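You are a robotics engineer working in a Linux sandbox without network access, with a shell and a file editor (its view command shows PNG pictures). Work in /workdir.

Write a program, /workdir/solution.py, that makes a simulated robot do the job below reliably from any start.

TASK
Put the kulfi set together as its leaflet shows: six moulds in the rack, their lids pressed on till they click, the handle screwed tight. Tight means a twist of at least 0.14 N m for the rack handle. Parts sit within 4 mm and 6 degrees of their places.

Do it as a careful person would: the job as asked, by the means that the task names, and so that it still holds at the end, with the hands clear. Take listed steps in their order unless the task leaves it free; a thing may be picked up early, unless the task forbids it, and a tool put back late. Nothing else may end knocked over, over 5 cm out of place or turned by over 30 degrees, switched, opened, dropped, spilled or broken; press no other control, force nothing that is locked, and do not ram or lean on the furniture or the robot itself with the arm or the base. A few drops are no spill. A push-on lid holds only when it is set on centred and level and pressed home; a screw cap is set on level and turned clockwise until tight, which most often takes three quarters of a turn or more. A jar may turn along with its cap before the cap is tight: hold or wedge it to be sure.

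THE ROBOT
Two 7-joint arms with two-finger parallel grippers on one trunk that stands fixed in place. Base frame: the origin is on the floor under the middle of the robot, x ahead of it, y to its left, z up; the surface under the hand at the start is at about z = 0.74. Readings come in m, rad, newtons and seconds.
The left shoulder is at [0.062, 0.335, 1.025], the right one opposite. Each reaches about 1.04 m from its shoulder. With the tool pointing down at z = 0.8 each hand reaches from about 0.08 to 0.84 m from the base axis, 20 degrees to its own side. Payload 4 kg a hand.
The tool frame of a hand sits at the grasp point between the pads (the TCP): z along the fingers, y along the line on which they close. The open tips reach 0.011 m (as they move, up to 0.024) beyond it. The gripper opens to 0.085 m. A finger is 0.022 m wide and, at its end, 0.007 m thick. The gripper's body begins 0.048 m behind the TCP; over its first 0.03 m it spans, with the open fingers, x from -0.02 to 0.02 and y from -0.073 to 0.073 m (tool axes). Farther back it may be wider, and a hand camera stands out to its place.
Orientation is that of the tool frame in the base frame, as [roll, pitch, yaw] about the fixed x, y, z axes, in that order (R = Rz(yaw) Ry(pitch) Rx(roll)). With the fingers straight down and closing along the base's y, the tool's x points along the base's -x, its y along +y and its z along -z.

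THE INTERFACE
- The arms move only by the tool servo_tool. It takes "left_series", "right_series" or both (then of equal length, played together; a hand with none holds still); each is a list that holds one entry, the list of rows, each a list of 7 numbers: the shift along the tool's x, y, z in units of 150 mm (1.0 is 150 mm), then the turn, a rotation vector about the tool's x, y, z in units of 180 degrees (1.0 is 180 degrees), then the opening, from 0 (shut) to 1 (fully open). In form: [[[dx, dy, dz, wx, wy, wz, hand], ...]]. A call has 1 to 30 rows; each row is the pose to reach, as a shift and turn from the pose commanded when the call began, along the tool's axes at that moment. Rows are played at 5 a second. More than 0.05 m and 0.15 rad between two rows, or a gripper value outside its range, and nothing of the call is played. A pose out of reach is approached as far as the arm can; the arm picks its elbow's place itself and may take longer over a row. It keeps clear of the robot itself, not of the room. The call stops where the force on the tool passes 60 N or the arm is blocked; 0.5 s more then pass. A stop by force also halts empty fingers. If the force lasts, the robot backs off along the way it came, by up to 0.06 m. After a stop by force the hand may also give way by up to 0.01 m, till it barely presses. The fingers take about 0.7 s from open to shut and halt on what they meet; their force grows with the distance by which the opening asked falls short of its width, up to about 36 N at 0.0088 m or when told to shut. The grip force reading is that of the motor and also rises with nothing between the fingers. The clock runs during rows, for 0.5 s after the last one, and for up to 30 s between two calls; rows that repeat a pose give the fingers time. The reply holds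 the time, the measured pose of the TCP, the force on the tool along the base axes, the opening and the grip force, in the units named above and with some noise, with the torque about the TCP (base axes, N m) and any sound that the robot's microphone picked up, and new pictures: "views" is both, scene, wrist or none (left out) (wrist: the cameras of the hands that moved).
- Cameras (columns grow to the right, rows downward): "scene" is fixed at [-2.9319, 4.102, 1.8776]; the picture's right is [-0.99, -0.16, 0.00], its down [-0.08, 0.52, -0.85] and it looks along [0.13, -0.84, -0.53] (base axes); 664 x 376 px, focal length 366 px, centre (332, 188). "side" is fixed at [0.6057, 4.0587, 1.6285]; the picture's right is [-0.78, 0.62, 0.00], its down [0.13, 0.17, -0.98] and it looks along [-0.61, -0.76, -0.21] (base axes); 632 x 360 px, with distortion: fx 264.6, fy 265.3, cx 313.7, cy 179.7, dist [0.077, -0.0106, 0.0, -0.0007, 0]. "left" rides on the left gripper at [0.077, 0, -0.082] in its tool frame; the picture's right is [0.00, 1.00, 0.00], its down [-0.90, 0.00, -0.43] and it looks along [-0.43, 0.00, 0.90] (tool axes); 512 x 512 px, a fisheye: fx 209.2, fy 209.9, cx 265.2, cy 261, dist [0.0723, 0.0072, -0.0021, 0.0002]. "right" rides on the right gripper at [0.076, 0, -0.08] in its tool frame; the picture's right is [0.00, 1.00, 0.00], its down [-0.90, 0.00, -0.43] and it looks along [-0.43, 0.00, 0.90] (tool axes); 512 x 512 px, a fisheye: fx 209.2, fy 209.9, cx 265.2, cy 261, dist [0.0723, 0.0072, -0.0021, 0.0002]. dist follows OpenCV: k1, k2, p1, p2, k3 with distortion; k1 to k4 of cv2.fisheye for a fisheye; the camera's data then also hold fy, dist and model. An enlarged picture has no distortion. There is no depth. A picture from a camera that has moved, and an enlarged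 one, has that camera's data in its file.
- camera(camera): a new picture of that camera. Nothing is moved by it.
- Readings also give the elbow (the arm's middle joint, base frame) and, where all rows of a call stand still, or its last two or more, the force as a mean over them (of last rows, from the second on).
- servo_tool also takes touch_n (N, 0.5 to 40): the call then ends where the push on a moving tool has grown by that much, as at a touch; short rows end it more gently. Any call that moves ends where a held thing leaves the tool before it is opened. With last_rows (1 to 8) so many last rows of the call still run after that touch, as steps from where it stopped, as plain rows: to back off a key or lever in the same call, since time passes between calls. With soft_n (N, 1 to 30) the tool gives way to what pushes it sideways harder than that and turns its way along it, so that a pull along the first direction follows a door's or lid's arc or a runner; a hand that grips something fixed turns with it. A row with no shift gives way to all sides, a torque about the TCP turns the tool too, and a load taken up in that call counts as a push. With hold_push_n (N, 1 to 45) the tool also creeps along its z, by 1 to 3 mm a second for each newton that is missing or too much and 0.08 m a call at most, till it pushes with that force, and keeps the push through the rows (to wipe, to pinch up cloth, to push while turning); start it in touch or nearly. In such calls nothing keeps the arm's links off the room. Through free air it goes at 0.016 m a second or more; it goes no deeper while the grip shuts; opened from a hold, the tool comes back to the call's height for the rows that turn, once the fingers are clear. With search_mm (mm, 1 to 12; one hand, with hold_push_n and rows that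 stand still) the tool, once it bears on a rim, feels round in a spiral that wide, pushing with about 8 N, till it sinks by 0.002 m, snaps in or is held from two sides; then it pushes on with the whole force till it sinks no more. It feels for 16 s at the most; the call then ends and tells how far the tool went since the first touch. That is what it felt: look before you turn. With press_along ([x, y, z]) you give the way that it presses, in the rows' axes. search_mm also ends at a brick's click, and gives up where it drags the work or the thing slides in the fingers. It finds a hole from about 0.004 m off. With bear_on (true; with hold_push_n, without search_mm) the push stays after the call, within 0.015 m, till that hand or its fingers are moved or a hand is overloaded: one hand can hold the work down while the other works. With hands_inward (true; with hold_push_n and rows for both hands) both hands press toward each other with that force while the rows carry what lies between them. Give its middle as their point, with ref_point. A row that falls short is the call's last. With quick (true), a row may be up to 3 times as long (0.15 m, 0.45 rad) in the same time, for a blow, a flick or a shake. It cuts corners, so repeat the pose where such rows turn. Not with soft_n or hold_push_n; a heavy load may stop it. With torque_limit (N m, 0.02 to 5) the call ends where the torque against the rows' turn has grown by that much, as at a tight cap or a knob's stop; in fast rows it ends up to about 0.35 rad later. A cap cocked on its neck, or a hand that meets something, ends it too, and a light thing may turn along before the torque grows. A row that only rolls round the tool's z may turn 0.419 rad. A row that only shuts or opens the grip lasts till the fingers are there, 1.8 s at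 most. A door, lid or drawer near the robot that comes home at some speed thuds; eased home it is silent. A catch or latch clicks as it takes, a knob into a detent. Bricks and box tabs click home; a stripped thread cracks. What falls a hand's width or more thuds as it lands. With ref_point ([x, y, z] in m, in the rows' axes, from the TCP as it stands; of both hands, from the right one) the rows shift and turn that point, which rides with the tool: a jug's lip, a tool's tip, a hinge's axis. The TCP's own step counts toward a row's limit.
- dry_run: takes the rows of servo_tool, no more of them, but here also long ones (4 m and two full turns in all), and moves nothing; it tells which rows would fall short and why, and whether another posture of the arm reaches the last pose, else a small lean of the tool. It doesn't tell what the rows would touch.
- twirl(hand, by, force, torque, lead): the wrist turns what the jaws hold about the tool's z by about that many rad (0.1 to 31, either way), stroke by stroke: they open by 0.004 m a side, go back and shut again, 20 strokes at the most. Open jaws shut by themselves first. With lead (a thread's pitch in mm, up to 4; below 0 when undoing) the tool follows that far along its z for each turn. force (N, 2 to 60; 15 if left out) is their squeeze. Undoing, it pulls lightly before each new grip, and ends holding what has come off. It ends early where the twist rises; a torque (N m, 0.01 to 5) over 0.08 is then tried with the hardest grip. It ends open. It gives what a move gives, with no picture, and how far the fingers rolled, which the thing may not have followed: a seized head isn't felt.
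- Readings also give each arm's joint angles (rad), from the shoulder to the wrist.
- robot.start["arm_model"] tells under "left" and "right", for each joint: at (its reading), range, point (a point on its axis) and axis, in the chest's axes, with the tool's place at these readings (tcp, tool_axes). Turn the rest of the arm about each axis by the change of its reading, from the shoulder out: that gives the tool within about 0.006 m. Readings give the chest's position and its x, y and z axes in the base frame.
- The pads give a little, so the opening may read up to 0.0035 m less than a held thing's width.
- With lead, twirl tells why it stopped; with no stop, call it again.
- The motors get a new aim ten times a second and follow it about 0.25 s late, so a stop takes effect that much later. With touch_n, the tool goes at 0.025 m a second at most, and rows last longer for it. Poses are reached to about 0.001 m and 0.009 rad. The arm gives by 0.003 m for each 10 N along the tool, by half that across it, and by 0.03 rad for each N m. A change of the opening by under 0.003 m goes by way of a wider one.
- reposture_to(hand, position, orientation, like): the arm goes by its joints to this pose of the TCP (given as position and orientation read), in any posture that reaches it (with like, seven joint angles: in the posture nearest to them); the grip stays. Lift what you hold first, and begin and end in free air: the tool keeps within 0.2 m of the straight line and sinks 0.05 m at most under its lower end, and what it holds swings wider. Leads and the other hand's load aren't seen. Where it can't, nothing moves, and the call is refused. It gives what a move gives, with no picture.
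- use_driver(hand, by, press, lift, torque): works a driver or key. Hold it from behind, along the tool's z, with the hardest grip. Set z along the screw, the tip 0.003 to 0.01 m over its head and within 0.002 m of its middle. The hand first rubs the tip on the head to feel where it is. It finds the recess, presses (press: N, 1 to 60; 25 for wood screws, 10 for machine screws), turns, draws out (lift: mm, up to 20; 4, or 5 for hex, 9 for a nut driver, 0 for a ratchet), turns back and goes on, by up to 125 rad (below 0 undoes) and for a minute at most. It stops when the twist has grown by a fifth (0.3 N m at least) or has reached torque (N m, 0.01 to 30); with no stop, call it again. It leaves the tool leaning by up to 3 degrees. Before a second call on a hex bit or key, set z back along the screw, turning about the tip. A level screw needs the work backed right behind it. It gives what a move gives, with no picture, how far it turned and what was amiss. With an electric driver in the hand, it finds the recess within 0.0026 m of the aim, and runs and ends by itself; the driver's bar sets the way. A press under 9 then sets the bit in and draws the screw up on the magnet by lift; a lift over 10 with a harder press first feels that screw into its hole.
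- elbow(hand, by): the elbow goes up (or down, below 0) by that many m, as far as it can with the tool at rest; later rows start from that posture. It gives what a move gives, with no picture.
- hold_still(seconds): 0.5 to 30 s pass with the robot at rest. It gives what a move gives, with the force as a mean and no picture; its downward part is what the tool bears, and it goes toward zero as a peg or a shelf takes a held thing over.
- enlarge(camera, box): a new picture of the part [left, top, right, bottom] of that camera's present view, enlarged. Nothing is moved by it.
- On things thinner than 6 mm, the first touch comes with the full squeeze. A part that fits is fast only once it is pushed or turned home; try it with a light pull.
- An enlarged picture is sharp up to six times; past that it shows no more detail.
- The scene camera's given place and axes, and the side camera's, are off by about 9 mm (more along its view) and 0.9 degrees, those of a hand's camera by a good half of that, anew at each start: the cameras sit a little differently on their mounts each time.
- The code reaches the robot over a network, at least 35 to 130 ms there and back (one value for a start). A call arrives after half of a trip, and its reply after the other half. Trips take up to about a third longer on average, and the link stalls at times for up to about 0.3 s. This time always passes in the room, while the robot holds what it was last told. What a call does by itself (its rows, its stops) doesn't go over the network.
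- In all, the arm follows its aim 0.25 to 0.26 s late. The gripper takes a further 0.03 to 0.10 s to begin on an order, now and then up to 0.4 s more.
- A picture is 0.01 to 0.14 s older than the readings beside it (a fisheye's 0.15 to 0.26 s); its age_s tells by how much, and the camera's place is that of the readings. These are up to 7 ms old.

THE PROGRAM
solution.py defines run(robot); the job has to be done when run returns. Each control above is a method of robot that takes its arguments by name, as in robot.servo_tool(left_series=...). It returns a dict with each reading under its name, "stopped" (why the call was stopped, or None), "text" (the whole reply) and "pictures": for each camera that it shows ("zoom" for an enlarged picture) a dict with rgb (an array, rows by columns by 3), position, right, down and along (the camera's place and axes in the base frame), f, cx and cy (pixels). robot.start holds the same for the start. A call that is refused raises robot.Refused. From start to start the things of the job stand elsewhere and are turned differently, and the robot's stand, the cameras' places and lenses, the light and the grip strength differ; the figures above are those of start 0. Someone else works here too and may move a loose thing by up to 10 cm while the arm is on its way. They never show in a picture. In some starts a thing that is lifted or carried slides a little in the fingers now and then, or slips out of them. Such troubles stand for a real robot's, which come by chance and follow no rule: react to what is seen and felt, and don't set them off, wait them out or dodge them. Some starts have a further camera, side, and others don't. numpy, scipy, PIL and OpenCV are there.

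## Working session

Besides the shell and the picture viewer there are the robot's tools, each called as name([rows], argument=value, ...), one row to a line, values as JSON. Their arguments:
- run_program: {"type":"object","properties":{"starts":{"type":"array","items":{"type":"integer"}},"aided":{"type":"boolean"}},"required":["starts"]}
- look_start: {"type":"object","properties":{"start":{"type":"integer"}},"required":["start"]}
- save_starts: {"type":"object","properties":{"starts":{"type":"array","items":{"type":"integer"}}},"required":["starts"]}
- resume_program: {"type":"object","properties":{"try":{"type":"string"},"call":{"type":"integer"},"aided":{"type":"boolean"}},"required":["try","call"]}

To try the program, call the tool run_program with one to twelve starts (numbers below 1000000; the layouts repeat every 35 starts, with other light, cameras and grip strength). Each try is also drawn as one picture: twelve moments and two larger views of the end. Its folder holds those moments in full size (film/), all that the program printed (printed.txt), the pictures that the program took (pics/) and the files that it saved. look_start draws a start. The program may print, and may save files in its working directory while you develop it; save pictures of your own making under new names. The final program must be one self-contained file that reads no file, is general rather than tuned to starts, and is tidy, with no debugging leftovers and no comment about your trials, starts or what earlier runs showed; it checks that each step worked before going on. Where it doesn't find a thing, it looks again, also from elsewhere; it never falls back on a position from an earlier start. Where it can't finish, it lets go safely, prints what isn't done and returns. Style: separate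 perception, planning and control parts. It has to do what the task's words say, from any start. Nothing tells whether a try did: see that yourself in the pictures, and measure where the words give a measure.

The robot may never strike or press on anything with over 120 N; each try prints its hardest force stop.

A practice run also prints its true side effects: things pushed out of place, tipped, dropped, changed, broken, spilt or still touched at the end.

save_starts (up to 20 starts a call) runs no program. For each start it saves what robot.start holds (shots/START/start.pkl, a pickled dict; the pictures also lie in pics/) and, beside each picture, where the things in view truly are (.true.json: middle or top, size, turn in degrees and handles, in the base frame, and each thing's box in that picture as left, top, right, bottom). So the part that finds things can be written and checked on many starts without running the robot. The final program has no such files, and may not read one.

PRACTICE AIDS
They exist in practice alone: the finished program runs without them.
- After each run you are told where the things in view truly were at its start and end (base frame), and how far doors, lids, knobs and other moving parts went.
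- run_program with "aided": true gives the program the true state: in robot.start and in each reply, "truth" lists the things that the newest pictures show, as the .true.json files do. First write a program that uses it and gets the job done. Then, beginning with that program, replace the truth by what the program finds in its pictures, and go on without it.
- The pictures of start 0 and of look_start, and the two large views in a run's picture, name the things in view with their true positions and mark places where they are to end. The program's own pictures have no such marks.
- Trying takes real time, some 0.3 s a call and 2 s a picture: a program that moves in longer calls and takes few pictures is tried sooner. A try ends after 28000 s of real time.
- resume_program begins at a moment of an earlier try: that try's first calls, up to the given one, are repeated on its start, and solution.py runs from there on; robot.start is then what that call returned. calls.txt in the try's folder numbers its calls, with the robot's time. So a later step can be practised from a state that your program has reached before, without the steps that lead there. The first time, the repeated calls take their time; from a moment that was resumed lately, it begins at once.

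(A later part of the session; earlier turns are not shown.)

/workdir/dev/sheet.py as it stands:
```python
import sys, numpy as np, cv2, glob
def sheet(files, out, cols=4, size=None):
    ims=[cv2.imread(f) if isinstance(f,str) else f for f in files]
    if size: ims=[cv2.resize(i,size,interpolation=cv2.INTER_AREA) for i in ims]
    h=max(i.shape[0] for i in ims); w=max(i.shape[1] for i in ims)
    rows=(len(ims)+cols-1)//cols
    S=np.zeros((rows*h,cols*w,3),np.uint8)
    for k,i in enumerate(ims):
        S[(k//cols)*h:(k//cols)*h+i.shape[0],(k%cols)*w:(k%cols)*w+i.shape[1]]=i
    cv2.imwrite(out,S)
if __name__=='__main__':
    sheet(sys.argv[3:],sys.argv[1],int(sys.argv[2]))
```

```bash
cd /workdir && ls -la . src dev && cat src/00_head.py src/10_shapes.py
```

```text
.:
total 44
drwxr-xr-x  8 agent agent  4096 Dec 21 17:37 .
drwxr-xr-x 22 root  root   4096 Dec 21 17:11 ..
drwxr-xr-x  2 agent agent  4096 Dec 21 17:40 dev
drwxr-xr-x  2 agent agent  4096 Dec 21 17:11 pics
drwxr-xr-x 11 agent agent  4096 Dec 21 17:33 runs
drwxr-xr-x 22 agent agent  4096 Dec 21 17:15 shots
-rw-r--r--  1 agent agent 11124 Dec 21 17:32 solution.py
drwxr-xr-x  2 agent agent  4096 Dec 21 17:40 src
drwxr-xr-x  3 agent agent  4096 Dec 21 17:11 start0

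dev:
total 3760
drwxr-xr-x 2 agent agent    4096 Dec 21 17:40 .
drwxr-xr-x 8 agent agent    4096 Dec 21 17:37 ..
-rw-r--r-- 1 agent agent   66926 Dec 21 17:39 a.png
-rw-r--r-- 1 agent agent 3712637 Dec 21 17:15 b.png
-rw-r--r-- 1 agent agent    4019 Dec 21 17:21 base.py
-rw-r--r-- 1 agent agent    1600 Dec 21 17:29 c1.py
-rw-r--r-- 1 agent agent    1582 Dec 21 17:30 c2.py
-rw-r--r-- 1 agent agent    1843 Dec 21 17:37 c3.py
-rw-r--r-- 1 agent agent    3045 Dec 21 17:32 e1.py
-rw-r--r-- 1 agent agent    1149 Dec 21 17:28 h1.py
-rw-r--r-- 1 agent agent    1527 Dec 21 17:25 k1.py
-rw-r--r-- 1 agent agent    4060 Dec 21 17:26 kin.py
-rw-r--r-- 1 agent agent    1269 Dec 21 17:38 lib.py
-rw-r--r-- 1 agent agent     971 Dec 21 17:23 o1.py
-rw-r--r-- 1 agent agent    1360 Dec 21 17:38 s1.py
-rw-r--r-- 1 agent agent     694 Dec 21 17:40 s2.py
-rw-r--r-- 1 agent agent     580 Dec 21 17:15 sheet.py
-rw-r--r-- 1 agent agent    2202 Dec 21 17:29 vis0.py

src:
total 40
drwxr-xr-x 2 agent agent  4096 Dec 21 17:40 .
drwxr-xr-x 8 agent agent  4096 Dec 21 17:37 ..
-rw-r--r-- 1 agent agent   507 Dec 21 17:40 00_head.py
-rw-r--r-- 1 agent agent  5227 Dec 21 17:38 10_shapes.py
-rw-r--r-- 1 agent agent 10586 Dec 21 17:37 20_view.py
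-rw-r--r-- 1 agent agent  6788 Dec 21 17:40 25_find.py
"""Puts the kulfi set together: six moulds into the rack, their lids on, the handle screwed tight.

The file has four parts: the shapes of the things, perception, planning and control.
Lengths are in m, angles in rad and forces in N, in the base frame unless said otherwise.
"""
from dataclasses import dataclass, field, replace

import cv2
import numpy as np
from scipy import ndimage
from scipy.optimize import least_squares
from scipy.spatial import cKDTree
from scipy.spatial.transform import Rotation

# ======================================================================================
# Geometry and the shapes of the things
# ======================================================================================

EAST, NORTH, UP = np.eye(3)
TABLE = 0.74
HANDS = ("right", "left")

# The leaflet's steps 3 to 5; seen from above the colours also follow anticlockwise in this order.
COLOURS = ("green", "yellow", "pink")

PLATE_RADIUS, PLATE_HEIGHT, PLATE_THICKNESS = 0.086, 0.054, 0.002
RING_RADIUS, HOLE_RADIUS, CUP_FLOOR = 0.058, 0.0152, 0.003
STUD_HEIGHT, THREAD_PITCH_MM = 0.012, 1.25
MOULD_LENGTH, MOULD_RADIUS, MOULD_SLOPE = 0.086, 0.0175, 0.118
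LID_HEIGHT, LID_RADIUS, LID_ROOF = 0.015, 0.0215, 0.003
HANDLE_LENGTH, KNOB_RADIUS = 0.086, 0.016
LEAFLET_WIDTH, LEAFLET_HEIGHT, LEAFLET_LEAN = 0.42, 0.265, 0.47

# Every part is turned about its z. It is a list of convex pieces, each a list of (height, radius).
SHAPES = {
    "mould": [[(0.0, 0.0053), (0.0018, 0.007), (0.073, MOULD_RADIUS), (MOULD_LENGTH, MOULD_RADIUS)]],
    "lid": [[(0.0, LID_RADIUS), (0.0135, LID_RADIUS), (LID_HEIGHT, 0.020)]],
    "handle": [[(0.062, KNOB_RADIUS), (0.084, KNOB_RADIUS), (HANDLE_LENGTH, 0.0145)],
               [(0.015, 0.006), (0.062, 0.006)],
               [(0.0, 0.014), (0.002, 0.014), (0.015, 0.006)]],
    "rack": [[(PLATE_HEIGHT - PLATE_THICKNESS, PLATE_RADIUS), (PLATE_HEIGHT, PLATE_RADIUS)]],
}


def unit(v):
    v = np.asarray(v, float)
    return v / np.maximum(np.linalg.norm(v, axis=-1, keepdims=True), 1e-12)


def wrap(angle):
    return (angle + np.pi) % (2 * np.pi) - np.pi


def level(heading):
    """The horizontal direction(s) of that heading."""
    heading = np.asarray(heading, float)
    return np.stack([np.cos(heading), np.sin(heading), np.zeros_like(heading)], -1)


def heading_of(v):
    return np.arctan2(v[1], v[0])


def turn(vector):
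    return Rotation.from_rotvec(vector).as_matrix()


def axes_from(z, x):
    """Axes whose z is the given one and whose x is as near as can be to the given one."""
    z = unit(z)
    x = unit(x - z * (x @ z))
    return np.stack([x, np.cross(z, x), z], 1)


@dataclass(frozen=True, eq=False)
class Pose:
    p: np.ndarray
    R: np.ndarray = field(default_factory=lambda: np.eye(3))

    def __matmul__(self, other):
        return Pose(self.p + self.R @ other.p, self.R @ other.R)

    def inverse(self):
        return Pose(-self.R.T @ self.p, self.R.T)

    def place(self, points):
        return self.p + np.asarray(points) @ self.R.T

    def shifted(self, by):
        return Pose(self.p + by, self.R)

    def turned(self, vector, about):
        spin = turn(vector)
        return Pose(about + spin @ (self.p - about), spin @ self.R)

    @property
    def axis(self):
        return self.R[:, 2]


@dataclass(eq=False)
class Part:
    """A thing of the set. Its pose sits at the mould's tip, the lid's rim or the handle's or rack's foot."""
    kind: str
    pose: Pose
    colour: str = ""

    @property
    def name(self):
        return f"{self.colour} {self.kind}".strip()

    @property
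    def middle(self):
        return self.along(max(h for piece in SHAPES[self.kind] for h, _ in piece) / 2)

    def along(self, height):
        return self.pose.p + height * self.pose.axis

    def pieces(self, count):
        """For each convex piece, points on its circles."""
        ring = level(np.arange(count) * 2 * np.pi / count)
        return [self.pose.place(np.vstack([r * ring + h * UP for h, r in piece])) for piece in SHAPES[self.kind]]


def lying_mould(x, y, heading):
    """A mould on its side with its middle over (x, y) and its mouth toward that heading."""
    axis = np.cos(MOULD_SLOPE) * level(heading) + np.sin(MOULD_SLOPE) * UP
    return Part("mould", Pose(np.array([x, y, TABLE + 0.0122]) - axis * MOULD_LENGTH / 2, axes_from(axis, UP)))


def standing(kind, x, y, heading=0.0, colour=""):
    return Part(kind, Pose(np.array([x, y, TABLE]), turn(heading * UP)), colour)


def hole_offset(hole):
    return RING_RADIUS * level(hole * np.pi / 3)


def fingertip(width):
    """How far the fingertips reach beyond the TCP; the fingers swing forward as they shut."""
    return np.sqrt(0.0572 ** 2 - (width / 2 - 0.0049) ** 2) - 0.0322


def finger_boxes(width):
    """The gripper as boxes [x0, x1, y0, y1, z0, z1] in the tool frame."""
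    tip, half = fingertip(width), width / 2
    side = np.array([[-0.011, 0.011, half, half + 0.0135, tip - 0.0375, tip],
                     [-0.0195, 0.0195, half, half + 0.031, tip - 0.056, tip - 0.036],
                     [-0.0195, 0.0195, 0.7 * half, max(half + 0.033, 0.056), -0.047, tip - 0.055]])
    other_side = side[:, [0, 1, 3, 2, 4, 5]] * [1, 1, -1, -1, 1, 1]
    palm = max(half + 0.033, 0.066)
    return np.vstack([side, other_side, [-0.0195, 0.0195, -palm, palm, -0.10, -0.046]])


WRIST_BOXES = np.array([[-0.038, 0.038, -0.034, 0.034, -0.19, -0.098],    # the gripper's base
                        [-0.053, -0.03, -0.017, 0.017, -0.116, -0.08],    # the box on its back
                        [0.06, 0.10, -0.016, 0.016, -0.12, -0.083],       # the camera
                        [0.04, 0.077, -0.046, 0.046, -0.168, -0.143]])    # the ledge behind the camera
```

```bash
cd /workdir && cat src/20_view.py src/25_find.py
```

```text
# ======================================================================================
# Perception
# ======================================================================================

class View:
    """A picture of a hand's camera. The mount is that camera's error: a shift and a turn in its own axes."""

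    def __init__(self, picture, mount, tool, width):
        self.picture, self.tool, self.width = picture, tool, width
        self.image = cv2.GaussianBlur(picture["rgb"].astype(np.float32), (0, 0), 0.7)
        self.remount(mount)

    def remount(self, mount):
        stated = Pose(np.array(self.picture["position"]),
                      np.stack([self.picture[k] for k in ("right", "down", "along")], 1))
        self.camera = stated @ Pose(mount[:3], turn(mount[3:]))
        self.eye = self.camera.p
        return self

    def project(self, points):
        return project(self.picture, (points - self.eye) @ self.camera.R)

    def sample(self, pixels, image=None):
        pixels = pixels.astype(np.float32)
        return cv2.remap(self.image if image is None else image, pixels[..., 0], pixels[..., 1],
                         cv2.INTER_LINEAR, borderMode=cv2.BORDER_REPLICATE)

    def pixel_size(self, point):
        return np.linalg.norm(point - self.eye) / self.picture["f"]

    def shows(self, points, margin=0.001):
        """Which points lie inside the picture and not behind the gripper."""
        pixels = self.project(points)
        rows, columns = self.image.shape[:2]
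        seen = (pixels.min(-1) > 3) & (pixels[..., 0] < columns - 4) & (pixels[..., 1] < rows - 4)
        if "dist" in self.picture:
            seen &= np.linalg.norm(pixels - [self.picture["cx"], self.picture["cy"]], axis=-1) < 0.475 * columns
        to_tool = self.tool.inverse()
        eye = to_tool.place(self.eye)
        rays = to_tool.place(points) - eye
        rays = np.where(np.abs(rays) < 1e-9, 1e-9, rays)
        for box in finger_boxes(self.width):
            a, b = (box[0::2] - margin - eye) / rays, (box[1::2] + margin - eye) / rays
            enter, leave = np.minimum(a, b).max(-1), np.maximum(a, b).min(-1)
            seen &= (enter > np.minimum(leave, 1)) | (leave < 0)
        return seen


def project(lens, points):
    """Pixels of points that are given in the camera's own axes."""
    if "dist" in lens:
        radius = np.maximum(np.hypot(points[..., 0], points[..., 1]), 1e-9)
        angle = np.arctan2(radius, points[..., 2])
        scale = angle * np.polyval([*lens["dist"][::-1], 1], angle ** 2) / radius
    else:
        scale = 1 / np.maximum(points[..., 2], 1e-3)
    focal = [lens["f"], lens.get("fy", lens["f"])]
    return points[..., :2] * scale[..., None] * focal + [lens["cx"] - 0.5, lens["cy"] - 0.5]


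# ---------------------------------------------------------------- outlines of the parts

def hull_of(view, points):
    """The corners of the outline of a convex set of points, in order."""
    toward = axes_from(points.mean(0) - view.eye, np.array([0.6, 0.7, 0.4]))
    local = (points - view.eye) @ toward
    flat = (local[:, :2] / np.maximum(local[:, 2:], 1e-3)).astype(np.float32)
    return points[cv2.convexHull(flat, returnPoints=False)[:, 0]]


def hidden_by(view, hull, points, slack):
    """Which points lie behind that outline, or less than the slack beside it."""
    rays, corners = points - view.eye, hull - view.eye
    walls = unit(np.cross(corners, np.roll(corners, -1, 0)))
    walls *= np.sign(walls @ corners.mean(0))[:, None]
    return (rays @ walls.T).min(1) > -slack


def strung(corners, spacing):
    """Evenly spaced points along a closed polygon, and its direction at each."""
    sides = np.roll(corners, -1, 0) - corners
    ends = np.cumsum(np.linalg.norm(sides, axis=1))
    at = np.arange(spacing / 2, ends[-1], spacing)
    k = np.searchsorted(ends, at)
    ahead = unit(sides[k])
    return corners[k] + sides[k] - (ends[k] - at)[:, None] * ahead, ahead


def circle(part, offset, radius, spacing):
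    count = int(2 * np.pi * radius / spacing)
    out = level(np.arange(count) * 2 * np.pi / count) @ part.pose.R.T
    return part.pose.place(offset) + radius * out, np.cross(part.pose.axis, out), out


def outline(view, parts, covers=(), spacing=0.002):
    """The edges of these parts that the view should show: points, and the edge's direction at each."""
    pieces = [(part, piece) for part in [*parts, *covers] for piece in part.pieces(96 if part.kind == "rack" else 48)]
    hulls = [hull_of(view, piece) for _, piece in pieces]
    found = []
    for k, (part, piece) in enumerate(pieces):
        if part not in parts:
            continue
        edges = [strung(hulls[k], spacing * (2 if part.kind == "rack" else 1))]
        if part.kind == "mould" and (view.eye - part.along(MOULD_LENGTH)) @ part.pose.axis > 0.02:
            points, ahead, _ = circle(part, MOULD_LENGTH * UP, MOULD_RADIUS - 0.0002, spacing)
            inner = hidden_by(view, hulls[k], points, -0.002)
            edges.append((points[inner], ahead[inner]))
        if part.kind == "rack":
            for hole in range(6):
                points, ahead, out = circle(part, hole_offset(hole) + PLATE_HEIGHT * UP, HOLE_RADIUS, spacing)
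                sharp = (unit(view.eye - points) * out).sum(1) > -0.1
                edges.append((points[sharp], ahead[sharp]))
        points, ahead = (np.vstack(column) for column in zip(*edges))
        seen = view.shows(points)
        for j, (other, other_piece) in enumerate(pieces):
            if j == k:
                continue
            behind = hidden_by(view, hulls[j], points, 0.0007)
            if other.kind == "rack":
                behind &= points[:, 2] < other_piece[:, 2].max() + 0.003
            elif part.kind == "rack" or (part.kind, other.kind) == ("mould", "lid"):
                behind &= points[:, 2] < other_piece[:, 2].max()
            elif other is not part:
                behind &= np.linalg.norm(other.middle - view.eye) < np.linalg.norm(part.middle - view.eye)
            seen &= ~behind
        found.append((points[seen], ahead[seen]))
    return tuple(np.vstack(column) for column in zip(*found))


# ---------------------------------------------------------------- fitting outlines to edges

class EdgeSearch:
    """The edges that a picture has across an outline, up to so many pixels to either side of it."""

    def __init__(self, view, points, ahead, reach):
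        self.pixels = view.project(points)
        tangents = unit(view.project(points + 1e-4 * ahead) - self.pixels)
        self.normals = tangents[:, ::-1] * [1, -1]
        steps = np.arange(-np.ceil(reach) - 1.5, np.ceil(reach) + 1.6, 0.5)
        lines = self.pixels[:, None] + steps[:, None] * self.normals[:, None]
        strips = np.stack([view.sample(lines + s * tangents[:, None]) for s in (-1.5, 0, 1.5)])
        colours = strips.mean(0)
        across = np.linalg.norm(colours[:, 3:] - colours[:, :-3], axis=2) / 1.5
        lengthwise = np.linalg.norm(strips[2] - strips[0], axis=2)[:, 1:-2] / 3
        contrast = across / (0.02 * colours.mean(2)[:, 1:-2] + 1.5)
        before, here, after = across[:, :-2], across[:, 1:-1], across[:, 2:]
        peak = (here >= before) & (here > after) & (here > 1.5 * lengthwise[:, 1:-1])
        self.steps = steps[2:-3] + 0.25
        self.offsets = self.steps + 0.25 * (before - after) / np.minimum(before - 2 * here + after, -1e-6)
        self.strength = peak * (contrast ** 2 / (contrast ** 2 + 1))[:, 1:-1]

    def votes(self, shifts, blur):
        """The support for each row of shifts, a shift being a number of pixels for each point."""
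        near = np.zeros_like(self.strength)
        for step in np.arange(-int(4 * blur), int(4 * blur) + 1):
            near = np.maximum(near, np.roll(self.strength, step, 1) * np.exp(-0.5 * (step / 2 / blur) ** 2))
        index = np.rint((shifts - self.steps[0]) * 2).astype(int)
        inside = (index >= 0) & (index < len(self.steps))
        return (near[np.arange(len(near)), np.clip(index, 0, len(self.steps) - 1)] * inside).sum(1)

    def nearest(self, blur):
        """For each point the offset of its best edge, and a weight for it."""
        weights = self.strength * np.exp(-0.5 * (self.steps / blur) ** 2)
        rows, best = np.arange(len(weights)), weights.argmax(1)
        return np.where(weights.max(1) > 0, self.offsets[rows, best], 0), weights[rows, best]


def fit(views, parts, play, axes=np.eye(3), pivot=None, covers=()):
    """Moves the parts, as one body, onto the edges in the views.

    The play tells how far they may be off: three shifts and three turns in the given axes, about the pivot.
    Returns the moved parts and the share of their outline that lies on edges.
    """
    play = np.asarray(play, float)
    free = np.flatnonzero(play)
    basis = (np.kron(np.eye(2), axes) * play)[:, free]
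    pivot = parts[0].middle if pivot is None else pivot
    random = np.random.default_rng(0)
    total, support = np.zeros(len(free)), 0.0
    for span in (1, 0.6, 0.3, 0.12, 0, 0, 0):
        searches, slopes = [], []
        for view in views:
            points, ahead = outline(view, parts, covers)
            if len(points) < 12:
                continue
            moves = basis[:3].T[:, None] + np.cross(basis[3:].T[:, None], points - pivot)
            drift = (view.project(points + 1e-3 * moves) - view.project(points)) / 1e-3
            reach = min(60, 3 + span * np.linalg.norm(drift, axis=(0, 2)).max())
            searches.append(EdgeSearch(view, points, ahead, reach))
            slopes.append((drift * searches[-1].normals).sum(2))
        if not searches:
            return parts, 0.0
        J = np.hstack(slopes)
        if span:
            tries = np.vstack([np.zeros(len(free)), random.uniform(-span, span, (3000, len(free)))])
            blur = max(0.8, span * np.abs(J).mean() * 0.06 * len(free))
            votes = sum(search.votes(tries @ slope, blur) for search, slope in zip(searches, slopes))
            step = tries[(votes / J.shape[1] - 0.01 * ((total + tries) ** 2).sum(1)).argmax()]
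        else:
            offsets, weights = np.hstack([search.nearest(1.0) for search in searches])
            step = np.linalg.solve((J * weights) @ J.T + 4 * np.eye(len(free)), (J * weights) @ offsets - 4 * total)
            support = weights.mean()
        total += step
        move = basis @ step
        parts = [replace(part, pose=part.pose.turned(move[3:], pivot).shifted(move[:3])) for part in parts]
        pivot = pivot + move[:3]
    return parts, support


def calibrate(views, rack):
    """The camera's mount that makes all these views of the bare rack agree, and the poorest view's support."""
    def rack_at(x):
        return standing("rack", *x[:3])

    def misses(x):
        rows = [np.sqrt(weights) * ((view.remount(x[3:]).project(rack_at(x).pose.place(local)) - edges) * normals).sum(1)
                for view, (local, edges, normals, weights) in zip(views, matches)]
        return np.concatenate([*rows, x[3:] / np.repeat([0.005, 0.01], 3)])

    x = np.r_[rack.pose.p[:2], heading_of(rack.pose.R[:, 0]), np.zeros(6)]
    racks = [fit([view.remount(x[3:])], [rack], [0.02, 0.02, 0, 0, 0, 0.08])[0] for view in views]
    racks = [fit([view], seen, [0.003, 0.003, 0.012, 0.02, 0.02, 0.03])[0][0] for view, seen in zip(views, racks)]
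    for _ in range(3):
        matches = []
        for view, seen in zip(views, racks):
            points, ahead = outline(view, [seen])
            search = EdgeSearch(view, points, ahead, 3)
            offsets, weights = search.nearest(1.2)
            matches.append((seen.pose.inverse().place(points), search.pixels + offsets[:, None] * search.normals,
                            search.normals, weights))
        x = least_squares(misses, x, x_scale=1e-3, loss="soft_l1", f_scale=0.5).x
        misses(x)
        racks = [rack_at(x)] * len(views)
    return x[3:], rack_at(x), min(match[3].mean() for match in matches)


# ---------------------------------------------------------------- finding things on the table

CELL = 0.002
GRID = np.stack(np.meshgrid(np.arange(0.16, 1.08, CELL), np.arange(-0.72, 0.50, CELL), indexing="ij"), -1)
LID_TINTS = {"green": (-0.36, -0.39), "yellow": (0.16, -1.1), "pink": (0.53, 0.1)}


class TopView:
    """A view laid flat at some height. The tone is brightness, redness and blueness against the table's."""

    def __init__(self, view, height):
        points = np.dstack([GRID, np.full(GRID.shape[:2], height)])
        colours = np.log(view.sample(view.project(points)) + 4)
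        shown = view.shows(points[::4, ::4], 0.005).astype(np.uint8)
        shown = cv2.resize(cv2.erode(shown, None), GRID.shape[1::-1], interpolation=cv2.INTER_NEAREST)
        self.weight = (shown * unit(view.eye - points)[..., 2] ** 6).astype(np.float32)
        red, green, blue = np.moveaxis(colours - table_colour(view), 2, 0)
        self.tone = np.dstack([(red + green + blue) / 3, red - green, blue - (red + green) / 2]).astype(np.float32)

    def edges(self):
        """The edges' directions as unit vectors of the doubled angle, shorter where an edge is faint."""
        along_x, along_y = (cv2.Sobel(self.tone, -1, *order) / 8 for order in ((0, 1), (1, 0)))
        doubled = np.dstack([(along_x ** 2 - along_y ** 2).sum(2), 2 * (along_x * along_y).sum(2)])
        return doubled / ((along_x ** 2 + along_y ** 2).sum(2) + 0.03 ** 2)[..., None]


def table_colour(view):
    """The logarithm of the table's colour under the camera."""
    spread = np.stack(np.meshgrid(*[np.linspace(-0.25, 0.25, 40)] * 2, [0]), -1)[:, :, 0]
    points = spread + [*view.eye[:2], TABLE]
    use = view.shows(points) & (points[..., 0] > 0.32) & (points[..., 1] > -0.46)
    return np.median(np.log(view.sample(view.project(points))[use] + 4), 0)


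def blend(tops, layers):
    weights = np.stack([top.weight for top in tops])[..., None]
    return (weights * np.stack(layers)).sum(0) / (weights.sum(0) + 0.01)


def peaks(score, floor, count, apart):
    """The cells of the highest peaks of a map."""
    high = (score == ndimage.maximum_filter(score, int(apart / CELL))) & (score > floor)
    return [tuple(cell) for cell in np.argwhere(high)[np.argsort(-score[high])[:count]]]


def outline_scores(edges, make, headings):
    """For each cell, how well the part make(x, y, heading) matches the edges there, and at which heading."""
    best, best_heading = np.full(GRID.shape[:2], -1.0), np.zeros(GRID.shape[:2])
    for heading in headings:
        part = make(0, 0, heading)
        rings = []
        for piece in part.pieces(36):
            flat = piece * [1, 1, 0]
            rings.append(strung(flat[cv2.convexHull(flat[:, :2].astype(np.float32), returnPoints=False)[:, 0]], 0.001))
        if part.kind == "rack":
            rings += [circle(part, hole_offset(hole), HOLE_RADIUS, 0.001)[:2] for hole in range(6)]
        points, ahead = (np.vstack(column) for column in zip(*rings))
        cells = np.rint(points[:, :2] / CELL).astype(int)
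        half = np.abs(cells).max() + 2
        stencil = np.zeros((2 * half + 1, 2 * half + 1, 2), np.float32)
        doubled = np.stack([ahead[:, 1] ** 2 - ahead[:, 0] ** 2, -2 * ahead[:, 0] * ahead[:, 1]], 1)
        np.add.at(stencil, tuple((cells + half).T), doubled / len(points))
        stencil = cv2.GaussianBlur(stencil, (0, 0), 0.6)
        score = sum(cv2.filter2D(edges[..., k], -1, stencil[..., k], borderType=cv2.BORDER_CONSTANT) for k in (0, 1))
        best_heading[score > best] = heading
        best = np.maximum(best, score)
    return best, best_heading


def steepest(views, point, count=2):
    """The views that look down on the point most steeply, among those that show it."""
    shown = [view for view in views if view.shows(point[None], 0.004)[0]]
    return sorted(shown, key=lambda view: -unit(view.eye - point)[2])[:count]


def find_wall(views):
    """The y of the dark seam where the table meets the wall on the right, or None."""
    tops = [TopView(view, TABLE) for view in views]
    tone = blend(tops, [top.tone for top in tops])
    seam = ndimage.gaussian_filter(tone[..., 0], (3, 1.5), order=(0, 2))
    seam -= 0.2 * ndimage.gaussian_filter(tone[..., 2], (3, 3), order=(0, 1)) * -1
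    seam[ndimage.minimum_filter(sum(top.weight for top in tops), 9) < 0.02] = 0
    rows = (GRID[:, 0, 0] > 0.3) & (GRID[:, 0, 0] < 0.75)
    score = np.median(ndimage.maximum_filter1d(seam[rows], 3, axis=1), axis=0) * (GRID[0, :, 1] < -0.35)
    return GRID[0, score.argmax(), 1] if score.max() > 0.002 else None


def find_rack(views, covers=()):
    """The rack as the one view shows it that shows it best, or None."""
    found = []
    for view in views:
        top = TopView(view, TABLE + PLATE_HEIGHT)
        score, heading = outline_scores(top.edges() * (top.weight > 0.02)[..., None],
                                        lambda *place: standing("rack", *place), np.radians(np.arange(0, 60, 6)))
        for cell in peaks(score, 0.15, 2, 0.05):
            (rack,), support = fit([view], [standing("rack", *GRID[cell], heading[cell])],
                                   [0.005, 0.005, 0, 0, 0, 0.06])
            found.append((score[cell] * support, rack))
    quality, rack = max(found, key=lambda pair: pair[0], default=(0, None))
    return rack if quality > 0.1 else None
```

```bash
cd /workdir && cat dev/lib.py dev/base.py dev/kin.py dev/e1.py dev/s2.py
```

```text
import glob,pickle,sys,json,time,os
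import numpy as np
np.set_printoptions(precision=4,suppress=True,linewidth=170)
sys.path.insert(0,'/workdir/dev')
from sheet import sheet
for _f in sorted(glob.glob('/workdir/src/*.py')):
    exec(compile(open(_f).read(),_f,'exec'))
def mkview(r,hand,mount=np.zeros(6),key=None):
    pics=r['pictures']; pic=pics[key] if key else pics.get('zoom') or pics[hand]
    return View(pic,np.asarray(mount),Pose(np.array(r[hand+'_position']),Rotation.from_euler('xyz',r[hand+'_orientation']).as_matrix()),r[hand+'_grip_width'])
def draw(v,P,col=(0,0,255),im=None,k=1,text=None):
    if im is None: im=cv2.resize(v.picture['rgb'][...,::-1],None,fx=k,fy=k,interpolation=cv2.INTER_CUBIC).copy()
    for u in (v.project(P)+.5)*k-.5:
        if np.all(np.abs(u)<5000): cv2.circle(im,(int(u[0]*16),int(u[1]*16)),12,col,-1,cv2.LINE_AA,4)
    if text: cv2.putText(im,text,(4,16),0,0.55,(0,255,255),1,cv2.LINE_AA)
    return im
def truth_of(s):
    T={}
    for f in glob.glob(f'/workdir/shots/{s}/pics/*.true.json'):
        for t in json.load(open(f))['things']: T[(t['name'],tuple(t['centre']))]=t
    return list(T.values())
def start_views(s):
    st=pickle.load(open(f'/workdir/shots/{s}/start.pkl','rb')); return [mkview(st,h) for h in HANDS]
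import numpy as np, cv2, pickle, time
from scipy.spatial.transform import Rotation as Rot, Slerp
np.set_printoptions(precision=4,suppress=True,linewidth=170)
DOWN=np.diag([-1.,1,-1])
def Rz(a): return Rot.from_euler('z',a).as_matrix()
def Ry(a): return Rot.from_euler('y',a).as_matrix()
def Rx(a): return Rot.from_euler('x',a).as_matrix()
class Bot:
    def __init__(s,robot):
        s.r=robot; s.last=dict(robot.start); s.log=[('start',dict(robot.start))]
        s.open={h:min(1,robot.start[h+'_grip_width']/0.085) for h in ('left','right')}
        s.cmd={h:s.pose(h) for h in ('left','right')}
    def upd(s,rep,tag=''):
        s.last.update(rep); 
        s.log.append((tag,dict(s.last) if rep.get('pictures') else rep))
        return rep
    def pose(s,h):
        return np.array(s.last[h+'_position']), Rot.from_euler('xyz',s.last[h+'_orientation']).as_matrix()
    def rows(s,h,p,R,o,step=0.035,astep=0.13,hold=0):
        p0,R0=s.cmd[h]
        d=R0.T@(np.array(p)-p0); w=Rot.from_matrix(R0.T@R).as_rotvec()
        n=int(max(1,np.ceil(np.linalg.norm(d)/step),np.ceil(np.linalg.norm(w)/astep)))
        rows=[[*(d*k/n/0.15),*(w*k/n/np.pi),o] for k in range(1,n+1)]
        return [list(map(float,r)) for r in rows+[rows[-1]]*hold]
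    def move(s,h,p=None,R=None,o=None,views='none',step=0.035,hold=0,tag='',say=False,**kw):
        p0,R0=s.cmd[h]
        p=p0 if p is None else np.array(p,float); R=R0 if R is None else R
        if o is not None: s.open[h]=o
        while True:
            rows=s.rows(h,p,R,s.open[h],step=step,hold=hold)
            last=len(rows)<=30
            rep=s.upd(s.r.servo_tool(**{h+'_series':[rows[:30]]},views=views if last else 'none',**kw),tag)
            p0,R0=s.cmd[h]; r=np.array(rows[:30][-1])
            s.cmd[h]=(p0+R0@r[:3]*0.15,R0@Rot.from_rotvec(r[3:6]*np.pi).as_matrix())
            pm,Rm=s.pose(h)
            e=(pm-s.cmd[h][0])*1000; w=Rot.from_matrix(Rm@s.cmd[h][1].T).as_rotvec()*1000
            if say: print(tag,h,'err',e.round(1),w.round(0),'F',rep.get(h+'_mean force',rep[h+'_wrist_force']),'w',rep[h+'_grip_width'],rep[h+'_grip_force'],'q',np.round(rep[h+'_joint angles'],2))
            if rep['stopped'] or np.linalg.norm(e)>8 or 'hold_push_n' in kw: s.cmd[h]=s.pose(h)
            if last or rep['stopped']: break
        if rep['stopped']: print('  stopped:',rep['stopped'])
        return rep
    def pic(s,h,tag=''):
        return s.upd(s.r.camera(camera=h),tag)
    def zoom(s,h,box,tag=''):
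        return s.upd(s.r.enlarge(camera=h,box=[int(b) for b in box]),tag)
    def save(s,name='log.pkl'):
        pickle.dump(s.log,open(name,'wb'))
    def zoom_at(s,h,P,rad,tag=''):
        st=s.log[0][1]; pic=dict(st['pictures'][h])
        p0=np.array(st[h+'_position']); R0=Rot.from_euler('xyz',st[h+'_orientation']).as_matrix()
        p,R=s.pose(h)
        pic['position']=p+R@R0.T@(pic['position']-p0)
        for k in('right','down','along'): pic[k]=R@R0.T@pic[k]
        u=project(pic,P)[0]; half=pic['f']*rad/np.linalg.norm(P-pic['position'])
        return s.zoom(h,[max(0,u[0]-half),max(0,u[1]-half),min(511,u[0]+half),min(511,u[1]+half)],tag)
def project(pic,P):
    P=np.atleast_2d(P)-pic['position']
    c=np.stack([P@pic['right'],P@pic['down'],P@pic['along']],-1)
    if pic.get('model')=='fisheye':
        r=np.hypot(c[:,0],c[:,1]); t=np.arctan2(r,c[:,2]); k=pic['dist']
        td=t*(1+k[0]*t**2+k[1]*t**4+k[2]*t**6+k[3]*t**8); sc=td/np.maximum(r,1e-9)
        return np.stack([pic['cx']+pic['f']*c[:,0]*sc,pic['cy']+pic['fy']*c[:,1]*sc],-1)
    return np.stack([pic['cx']+pic['f']*c[:,0]/c[:,2],pic['cy']+pic.get('fy',pic['f'])*c[:,1]/c[:,2]],-1)
def things(truth,name): return [t for t in truth if t['name'].endswith(name)]
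def aim(P,az,el,dist):
    "tool pose whose camera looks at P from azimuth az, elevation el; fingers beyond/above"
    v=-np.array([np.cos(az)*np.cos(el),np.sin(az)*np.cos(el),np.sin(el)])
    R=Rz(az+np.pi)@Ry(-(np.pi/2-el-0.44+0.12))@DOWN
    return np.array(P)-v*dist-R@np.array([0.077,0,-0.081]),R
def unit(v):
    v = np.asarray(v, float)
    return v / np.maximum(np.linalg.norm(v, axis=-1, keepdims=True), 1e-12)
def wrap(a): return (a + np.pi) % (2 * np.pi) - np.pi
class Kinematics:
    def __init__(self, model, chest):
        self.at = np.array(model["at"]); self.limits = np.array(model["range"])
        self.axes = unit(model["axis"]); self.points = np.array(model["point"]) + chest
        self.tcp = np.array(model["tcp"]) + chest
        self.tool = Rot.from_matrix(np.array(model["tool_axes"]).T).as_matrix()
        p, R, points, axes = (v[0] for v in self.forward(np.zeros((1, 7))))
        self.shoulder, self.upright = points[1], R
        self.signs = np.sign(axes.sum(axis=1))
        self.upper, self.fore = points[3, 2] - points[1, 2], points[5, 2] - points[3, 2]
        self.hand = p[2] - points[5, 2]
    def forward(self, q):
        R, t = np.tile(np.eye(3), (len(q), 1, 1)), np.zeros((len(q), 3))
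        points, axes = [], []
        for j in range(7):
            points.append(R @ self.points[j] + t); axes.append(R @ self.axes[j])
            R = R @ Rot.from_rotvec(np.outer(q[:, j] - self.at[j], self.axes[j])).as_matrix()
            t = points[-1] - R @ self.points[j]
        return R @ self.tcp + t, R @ self.tool, np.stack(points, 1), np.stack(axes, 1)
    def settle(self, q, p, R, rounds=3):
        for _ in range(rounds):
            now_p, now_R, points, axes = self.forward(q)
            J = np.concatenate([np.cross(axes, now_p[:, None] - points), axes], 2)
            miss = np.hstack([p - now_p, Rot.from_matrix(R @ now_R.transpose(0, 2, 1)).as_rotvec()])
            q = q + (J @ np.linalg.solve(J.transpose(0, 2, 1) @ J + 1e-5 * np.eye(6), miss[..., None]))[..., 0]
        return q
    def postures(self, p, R, swivels=np.linspace(-1.25, 1.25, 10)):
        line = p - self.hand * R[:, 2] - self.shoulder
        span = np.linalg.norm(line)
        if not 0.27 < span < self.upper + self.fore - 0.012: return np.zeros((0, 7))
        n = line / span
        up = unit(np.array([0, 0, 1.]) - n[2] * n)
        lift = np.arccos((self.upper ** 2 + span ** 2 - self.fore ** 2) / (2 * self.upper * span))
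        out = np.outer(np.cos(swivels), up) + np.outer(np.sin(swivels), np.cross(n, up))
        upper = np.cos(lift) * n + np.sin(lift) * out
        fore = unit(line - self.upper * upper)
        hinge = unit(np.cross(upper, fore))
        bend = np.arccos((upper * fore).sum(1))
        A = np.stack([np.cross(hinge, upper), hinge, upper], 2)
        B = np.stack([np.cross(hinge, fore), hinge, fore], 2).transpose(0, 2, 1) @ R @ self.upright.T
        def zyz(M,s):
            return np.stack([np.arctan2(s*M[:,1,2],s*M[:,0,2]), s*np.arccos(np.clip(M[:,2,2],-1,1)), np.arctan2(s*M[:,2,1],-s*M[:,2,0])],1)
        q = np.vstack([np.column_stack([zyz(A,a), bend, zyz(B,b)]) for a in (1,-1) for b in (1,-1)]) * self.signs
        return q[self.margin(q) > 0.1]
    def margin(self, q):
        return np.minimum(q - self.limits[:, 0], self.limits[:, 1] - q).min(axis=-1)
def repo(b,h,p,R,like=None,say=True,prefer=None):
    if not hasattr(b,'kin'):
        st=b.log[0][1]; b.kin={k:Kinematics(st['arm_model'][k],np.array(st['chest position'])) for k in('left','right')}
    K=b.kin[h]; p=np.array(p,float); q0=np.array(b.last[h+'_joint angles'])
    if like is None:
        Q=K.postures(p,R); el=K.forward(Q)[2][:,3]
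        c=0.3*np.abs(Q-q0).max(1)+0.2*(Q[:,[0,2,4,6]]**2).sum(1)+100*np.maximum(0,-0.36-el[:,1])
        like=K.settle(Q[[c.argmin()]],p,R)[0]
    path=K.forward(q0+np.linspace(0,1,20)[:,None]*(like-q0))
    t0=b.last['t']
    rep=b.upd(b.r.reposture_to(hand=h,position=p.tolist(),orientation=Rot.from_matrix(R).as_euler('xyz').tolist(),like=like.tolist()))
    b.cmd[h]=(p,R)
    pm,Rm=b.pose(h)
    if say: print('repo',h,'dt %.1f'%(rep['t']-t0),'maxdq %.2f'%np.abs(like-q0).max(),'like',like.round(2),'dq',(np.array(rep[h+'_joint angles'])-like).round(2),'err',((pm-p)*1000).round(1),'zmin %.3f ymin %.3f'%(path[0][:,2].min(),path[2][:,3:,1].min()),rep['stopped'])
    return rep
UP=np.array([0,0,1.])
def frame(x,z):
    z=unit(z); x=unit(x-z*(x@z)); return np.stack([x,np.cross(z,x),z],1)
def txt(r):
    return [l for l in r['text'].split('\n') if not l.startswith(('left_','right_','chest','t:','right joints','left joints'))]
def tr(r,name,P):
    ts=things(r['truth'],name)
    if ts: t=min(ts,key=lambda t:np.linalg.norm(np.array(t['centre'])-P)); print('   truth',t['name'],t['centre'],t['yaw'],t['tilt'])
def run(robot):
    b=Bot(robot)
    try: go(b,robot)
    finally: b.save()
def go(b,robot):
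    T=robot.start['truth']; h='right'
    repo(b,'left',[0.45,0.35,1.05],Rz(np.pi)@DOWN,say=0)
    repo(b,h,[0.5,-0.15,1.0],Rz(np.pi)@DOWN,say=0)
    C=np.array([0.522,-0.29,0.752]); d=unit([-0.19,-0.98,0]); m=d*np.cos(.122)+UP*np.sin(.122)
    for p,R in [(C+[-0.03,0,0.1],Rz(np.pi)@DOWN),(C+[0.03,0.04,0.09],Rz(np.pi)@DOWN),(C+[0,0.03,0.09],Rz(np.pi/2)@DOWN)]:
        repo(b,h,p,R,say=0); r=b.move(h,hold=1,views='scene'); tr(r,'rack',C); b.zoom_at(h,C,0.06,'mould')
    al=0.26; R=frame(d,-np.cos(al)*UP-np.sin(al)*d); G=C+0.033*m; p=G-0.013*R[:,2]
    repo(b,h,p+[0,0,0.05],R); b.move(h,o=0.65,hold=2); b.zoom_at(h,C,0.06,'mould')
    b.move(h,p,hold=1,say=1,touch_n=8)
    b.move(h,o=0,hold=1,say=1)
    b.zoom_at(h,C,0.06,'held')
    r=b.move(h,p+[0,0,0.12],hold=1,say=1,views='wrist',tag='heldwide'); tr(r,'mould',C+[0,0,.12])
    b.zoom_at(h,C+[0,0,0.12],0.06,'held')
    mt=R.T@m; Ct=R.T@(C-p)
    t=things(b.pic('scene')['truth'],'rack')[0]; rack=np.array([*t['centre'][:2],0.74]); a=np.radians(t['yaw'])+np.pi/3*2; hole=rack+0.058*np.array([np.cos(a),np.sin(a),0])
    Ri=frame(np.array([np.cos(.5),np.sin(.5),0]),UP)@frame(UP,mt).T
    seat=hole+UP*(0.003+0.043)-Ri@Ct; print('hole',hole,'seat',seat,Ri[:,2])
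    repo(b,h,seat+UP*0.15,Ri)
    r=b.move(h,seat+UP*0.065,hold=1,say=1); r=b.zoom_at(h,hole+UP*0.11,0.06,'held'); tr(r,'mould',hole+UP*.1)
    b.move(h,seat+UP*0.012,say=1)
    r=b.move(h,seat-UP*0.004,say=1,touch_n=4,step=0.003); print(b.pose(h)[0]-seat,txt(r))
    r=b.move(h,o=0.55,hold=1,say=1); print(txt(r))
    r=b.zoom_at(h,hole+UP*0.06,0.06,'held'); tr(r,'mould',hole); tr(r,'rack',hole)
    b.move(h,b.cmd[h][0]+UP*0.12)
    # lid
    Lp=np.array([0.716,-0.07,0.74]); R=Rz(np.pi+a-np.pi/2+0.8)@DOWN
    repo(b,h,Lp+UP*0.12,R); b.move(h,o=0.75,hold=1); b.zoom_at(h,Lp+UP*0.01,0.04,'lid')
    b.move(h,Lp+UP*0.04); b.move(h,Lp+UP*0.0255,touch_n=8,say=1); b.move(h,o=0,hold=1,say=1)
    b.move(h,Lp+UP*0.15,hold=1); r=b.zoom_at(h,Lp+UP*0.135,0.04,'lid'); tr(r,'lid',Lp+UP*0.13)
    R=Rz(np.pi+a-np.pi/2)@DOWN
    repo(b,h,hole+UP*0.15,R)
    b.move(h,hole+UP*0.122,hold=1,say=1); r=b.zoom_at(h,hole+UP*0.10,0.04,'lid'); tr(r,'lid',hole+UP*0.13)
    for z in np.arange(0.116,0.088,-0.002):
        r=b.move(h,hole+UP*z,hold=2,say=1,tag='%.3f'%z); print(txt(r))
        if r['right_mean force'][2]>40 or r['stopped']: break
    b.move(h,o=0.62,hold=1,say=1)
    b.move(h,hole+UP*0.15,hold=1); r=b.zoom_at(h,hole+UP*0.09,0.04,'lid'); tr(r,'lid',hole+UP*0.13);tr(r,'mould',hole)
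    b.save()
from lib import *
for s in range(20):
    T=truth_of(s); V=start_views(s); t=time.time()
    w=find_wall(V); t1=time.time()
    r=find_rack(V); tr=[t for t in T if t['name']=='kulfi rack'][0]
    print(s,w and round(w,3),r and ((r.pose.p-tr['centre'])[:2]*1000).round(0),r and round((np.degrees(heading_of(r.pose.R[:,0]))-tr['yaw']+30)%60-30,1),'%.1f %.1f'%(t1-t,time.time()-t1),end=' | ')
L=pickle.load(open('runs/006_start2/log.pkl','rb'))
V=[mkview(r,'right') for t,r in L if t=='rack']
for idx in ([0,1,2,3,4,5,6,7,8],[0,2,5,7],[1,3,4,6],[0,2,4]):
    t=time.time(); m,r,s=calibrate([V[i] for i in idx],standing('rack',0.54,-0.12,-1.68)); print('\n',m*1000,r.pose.p,s,time.time()-t,end='')
```

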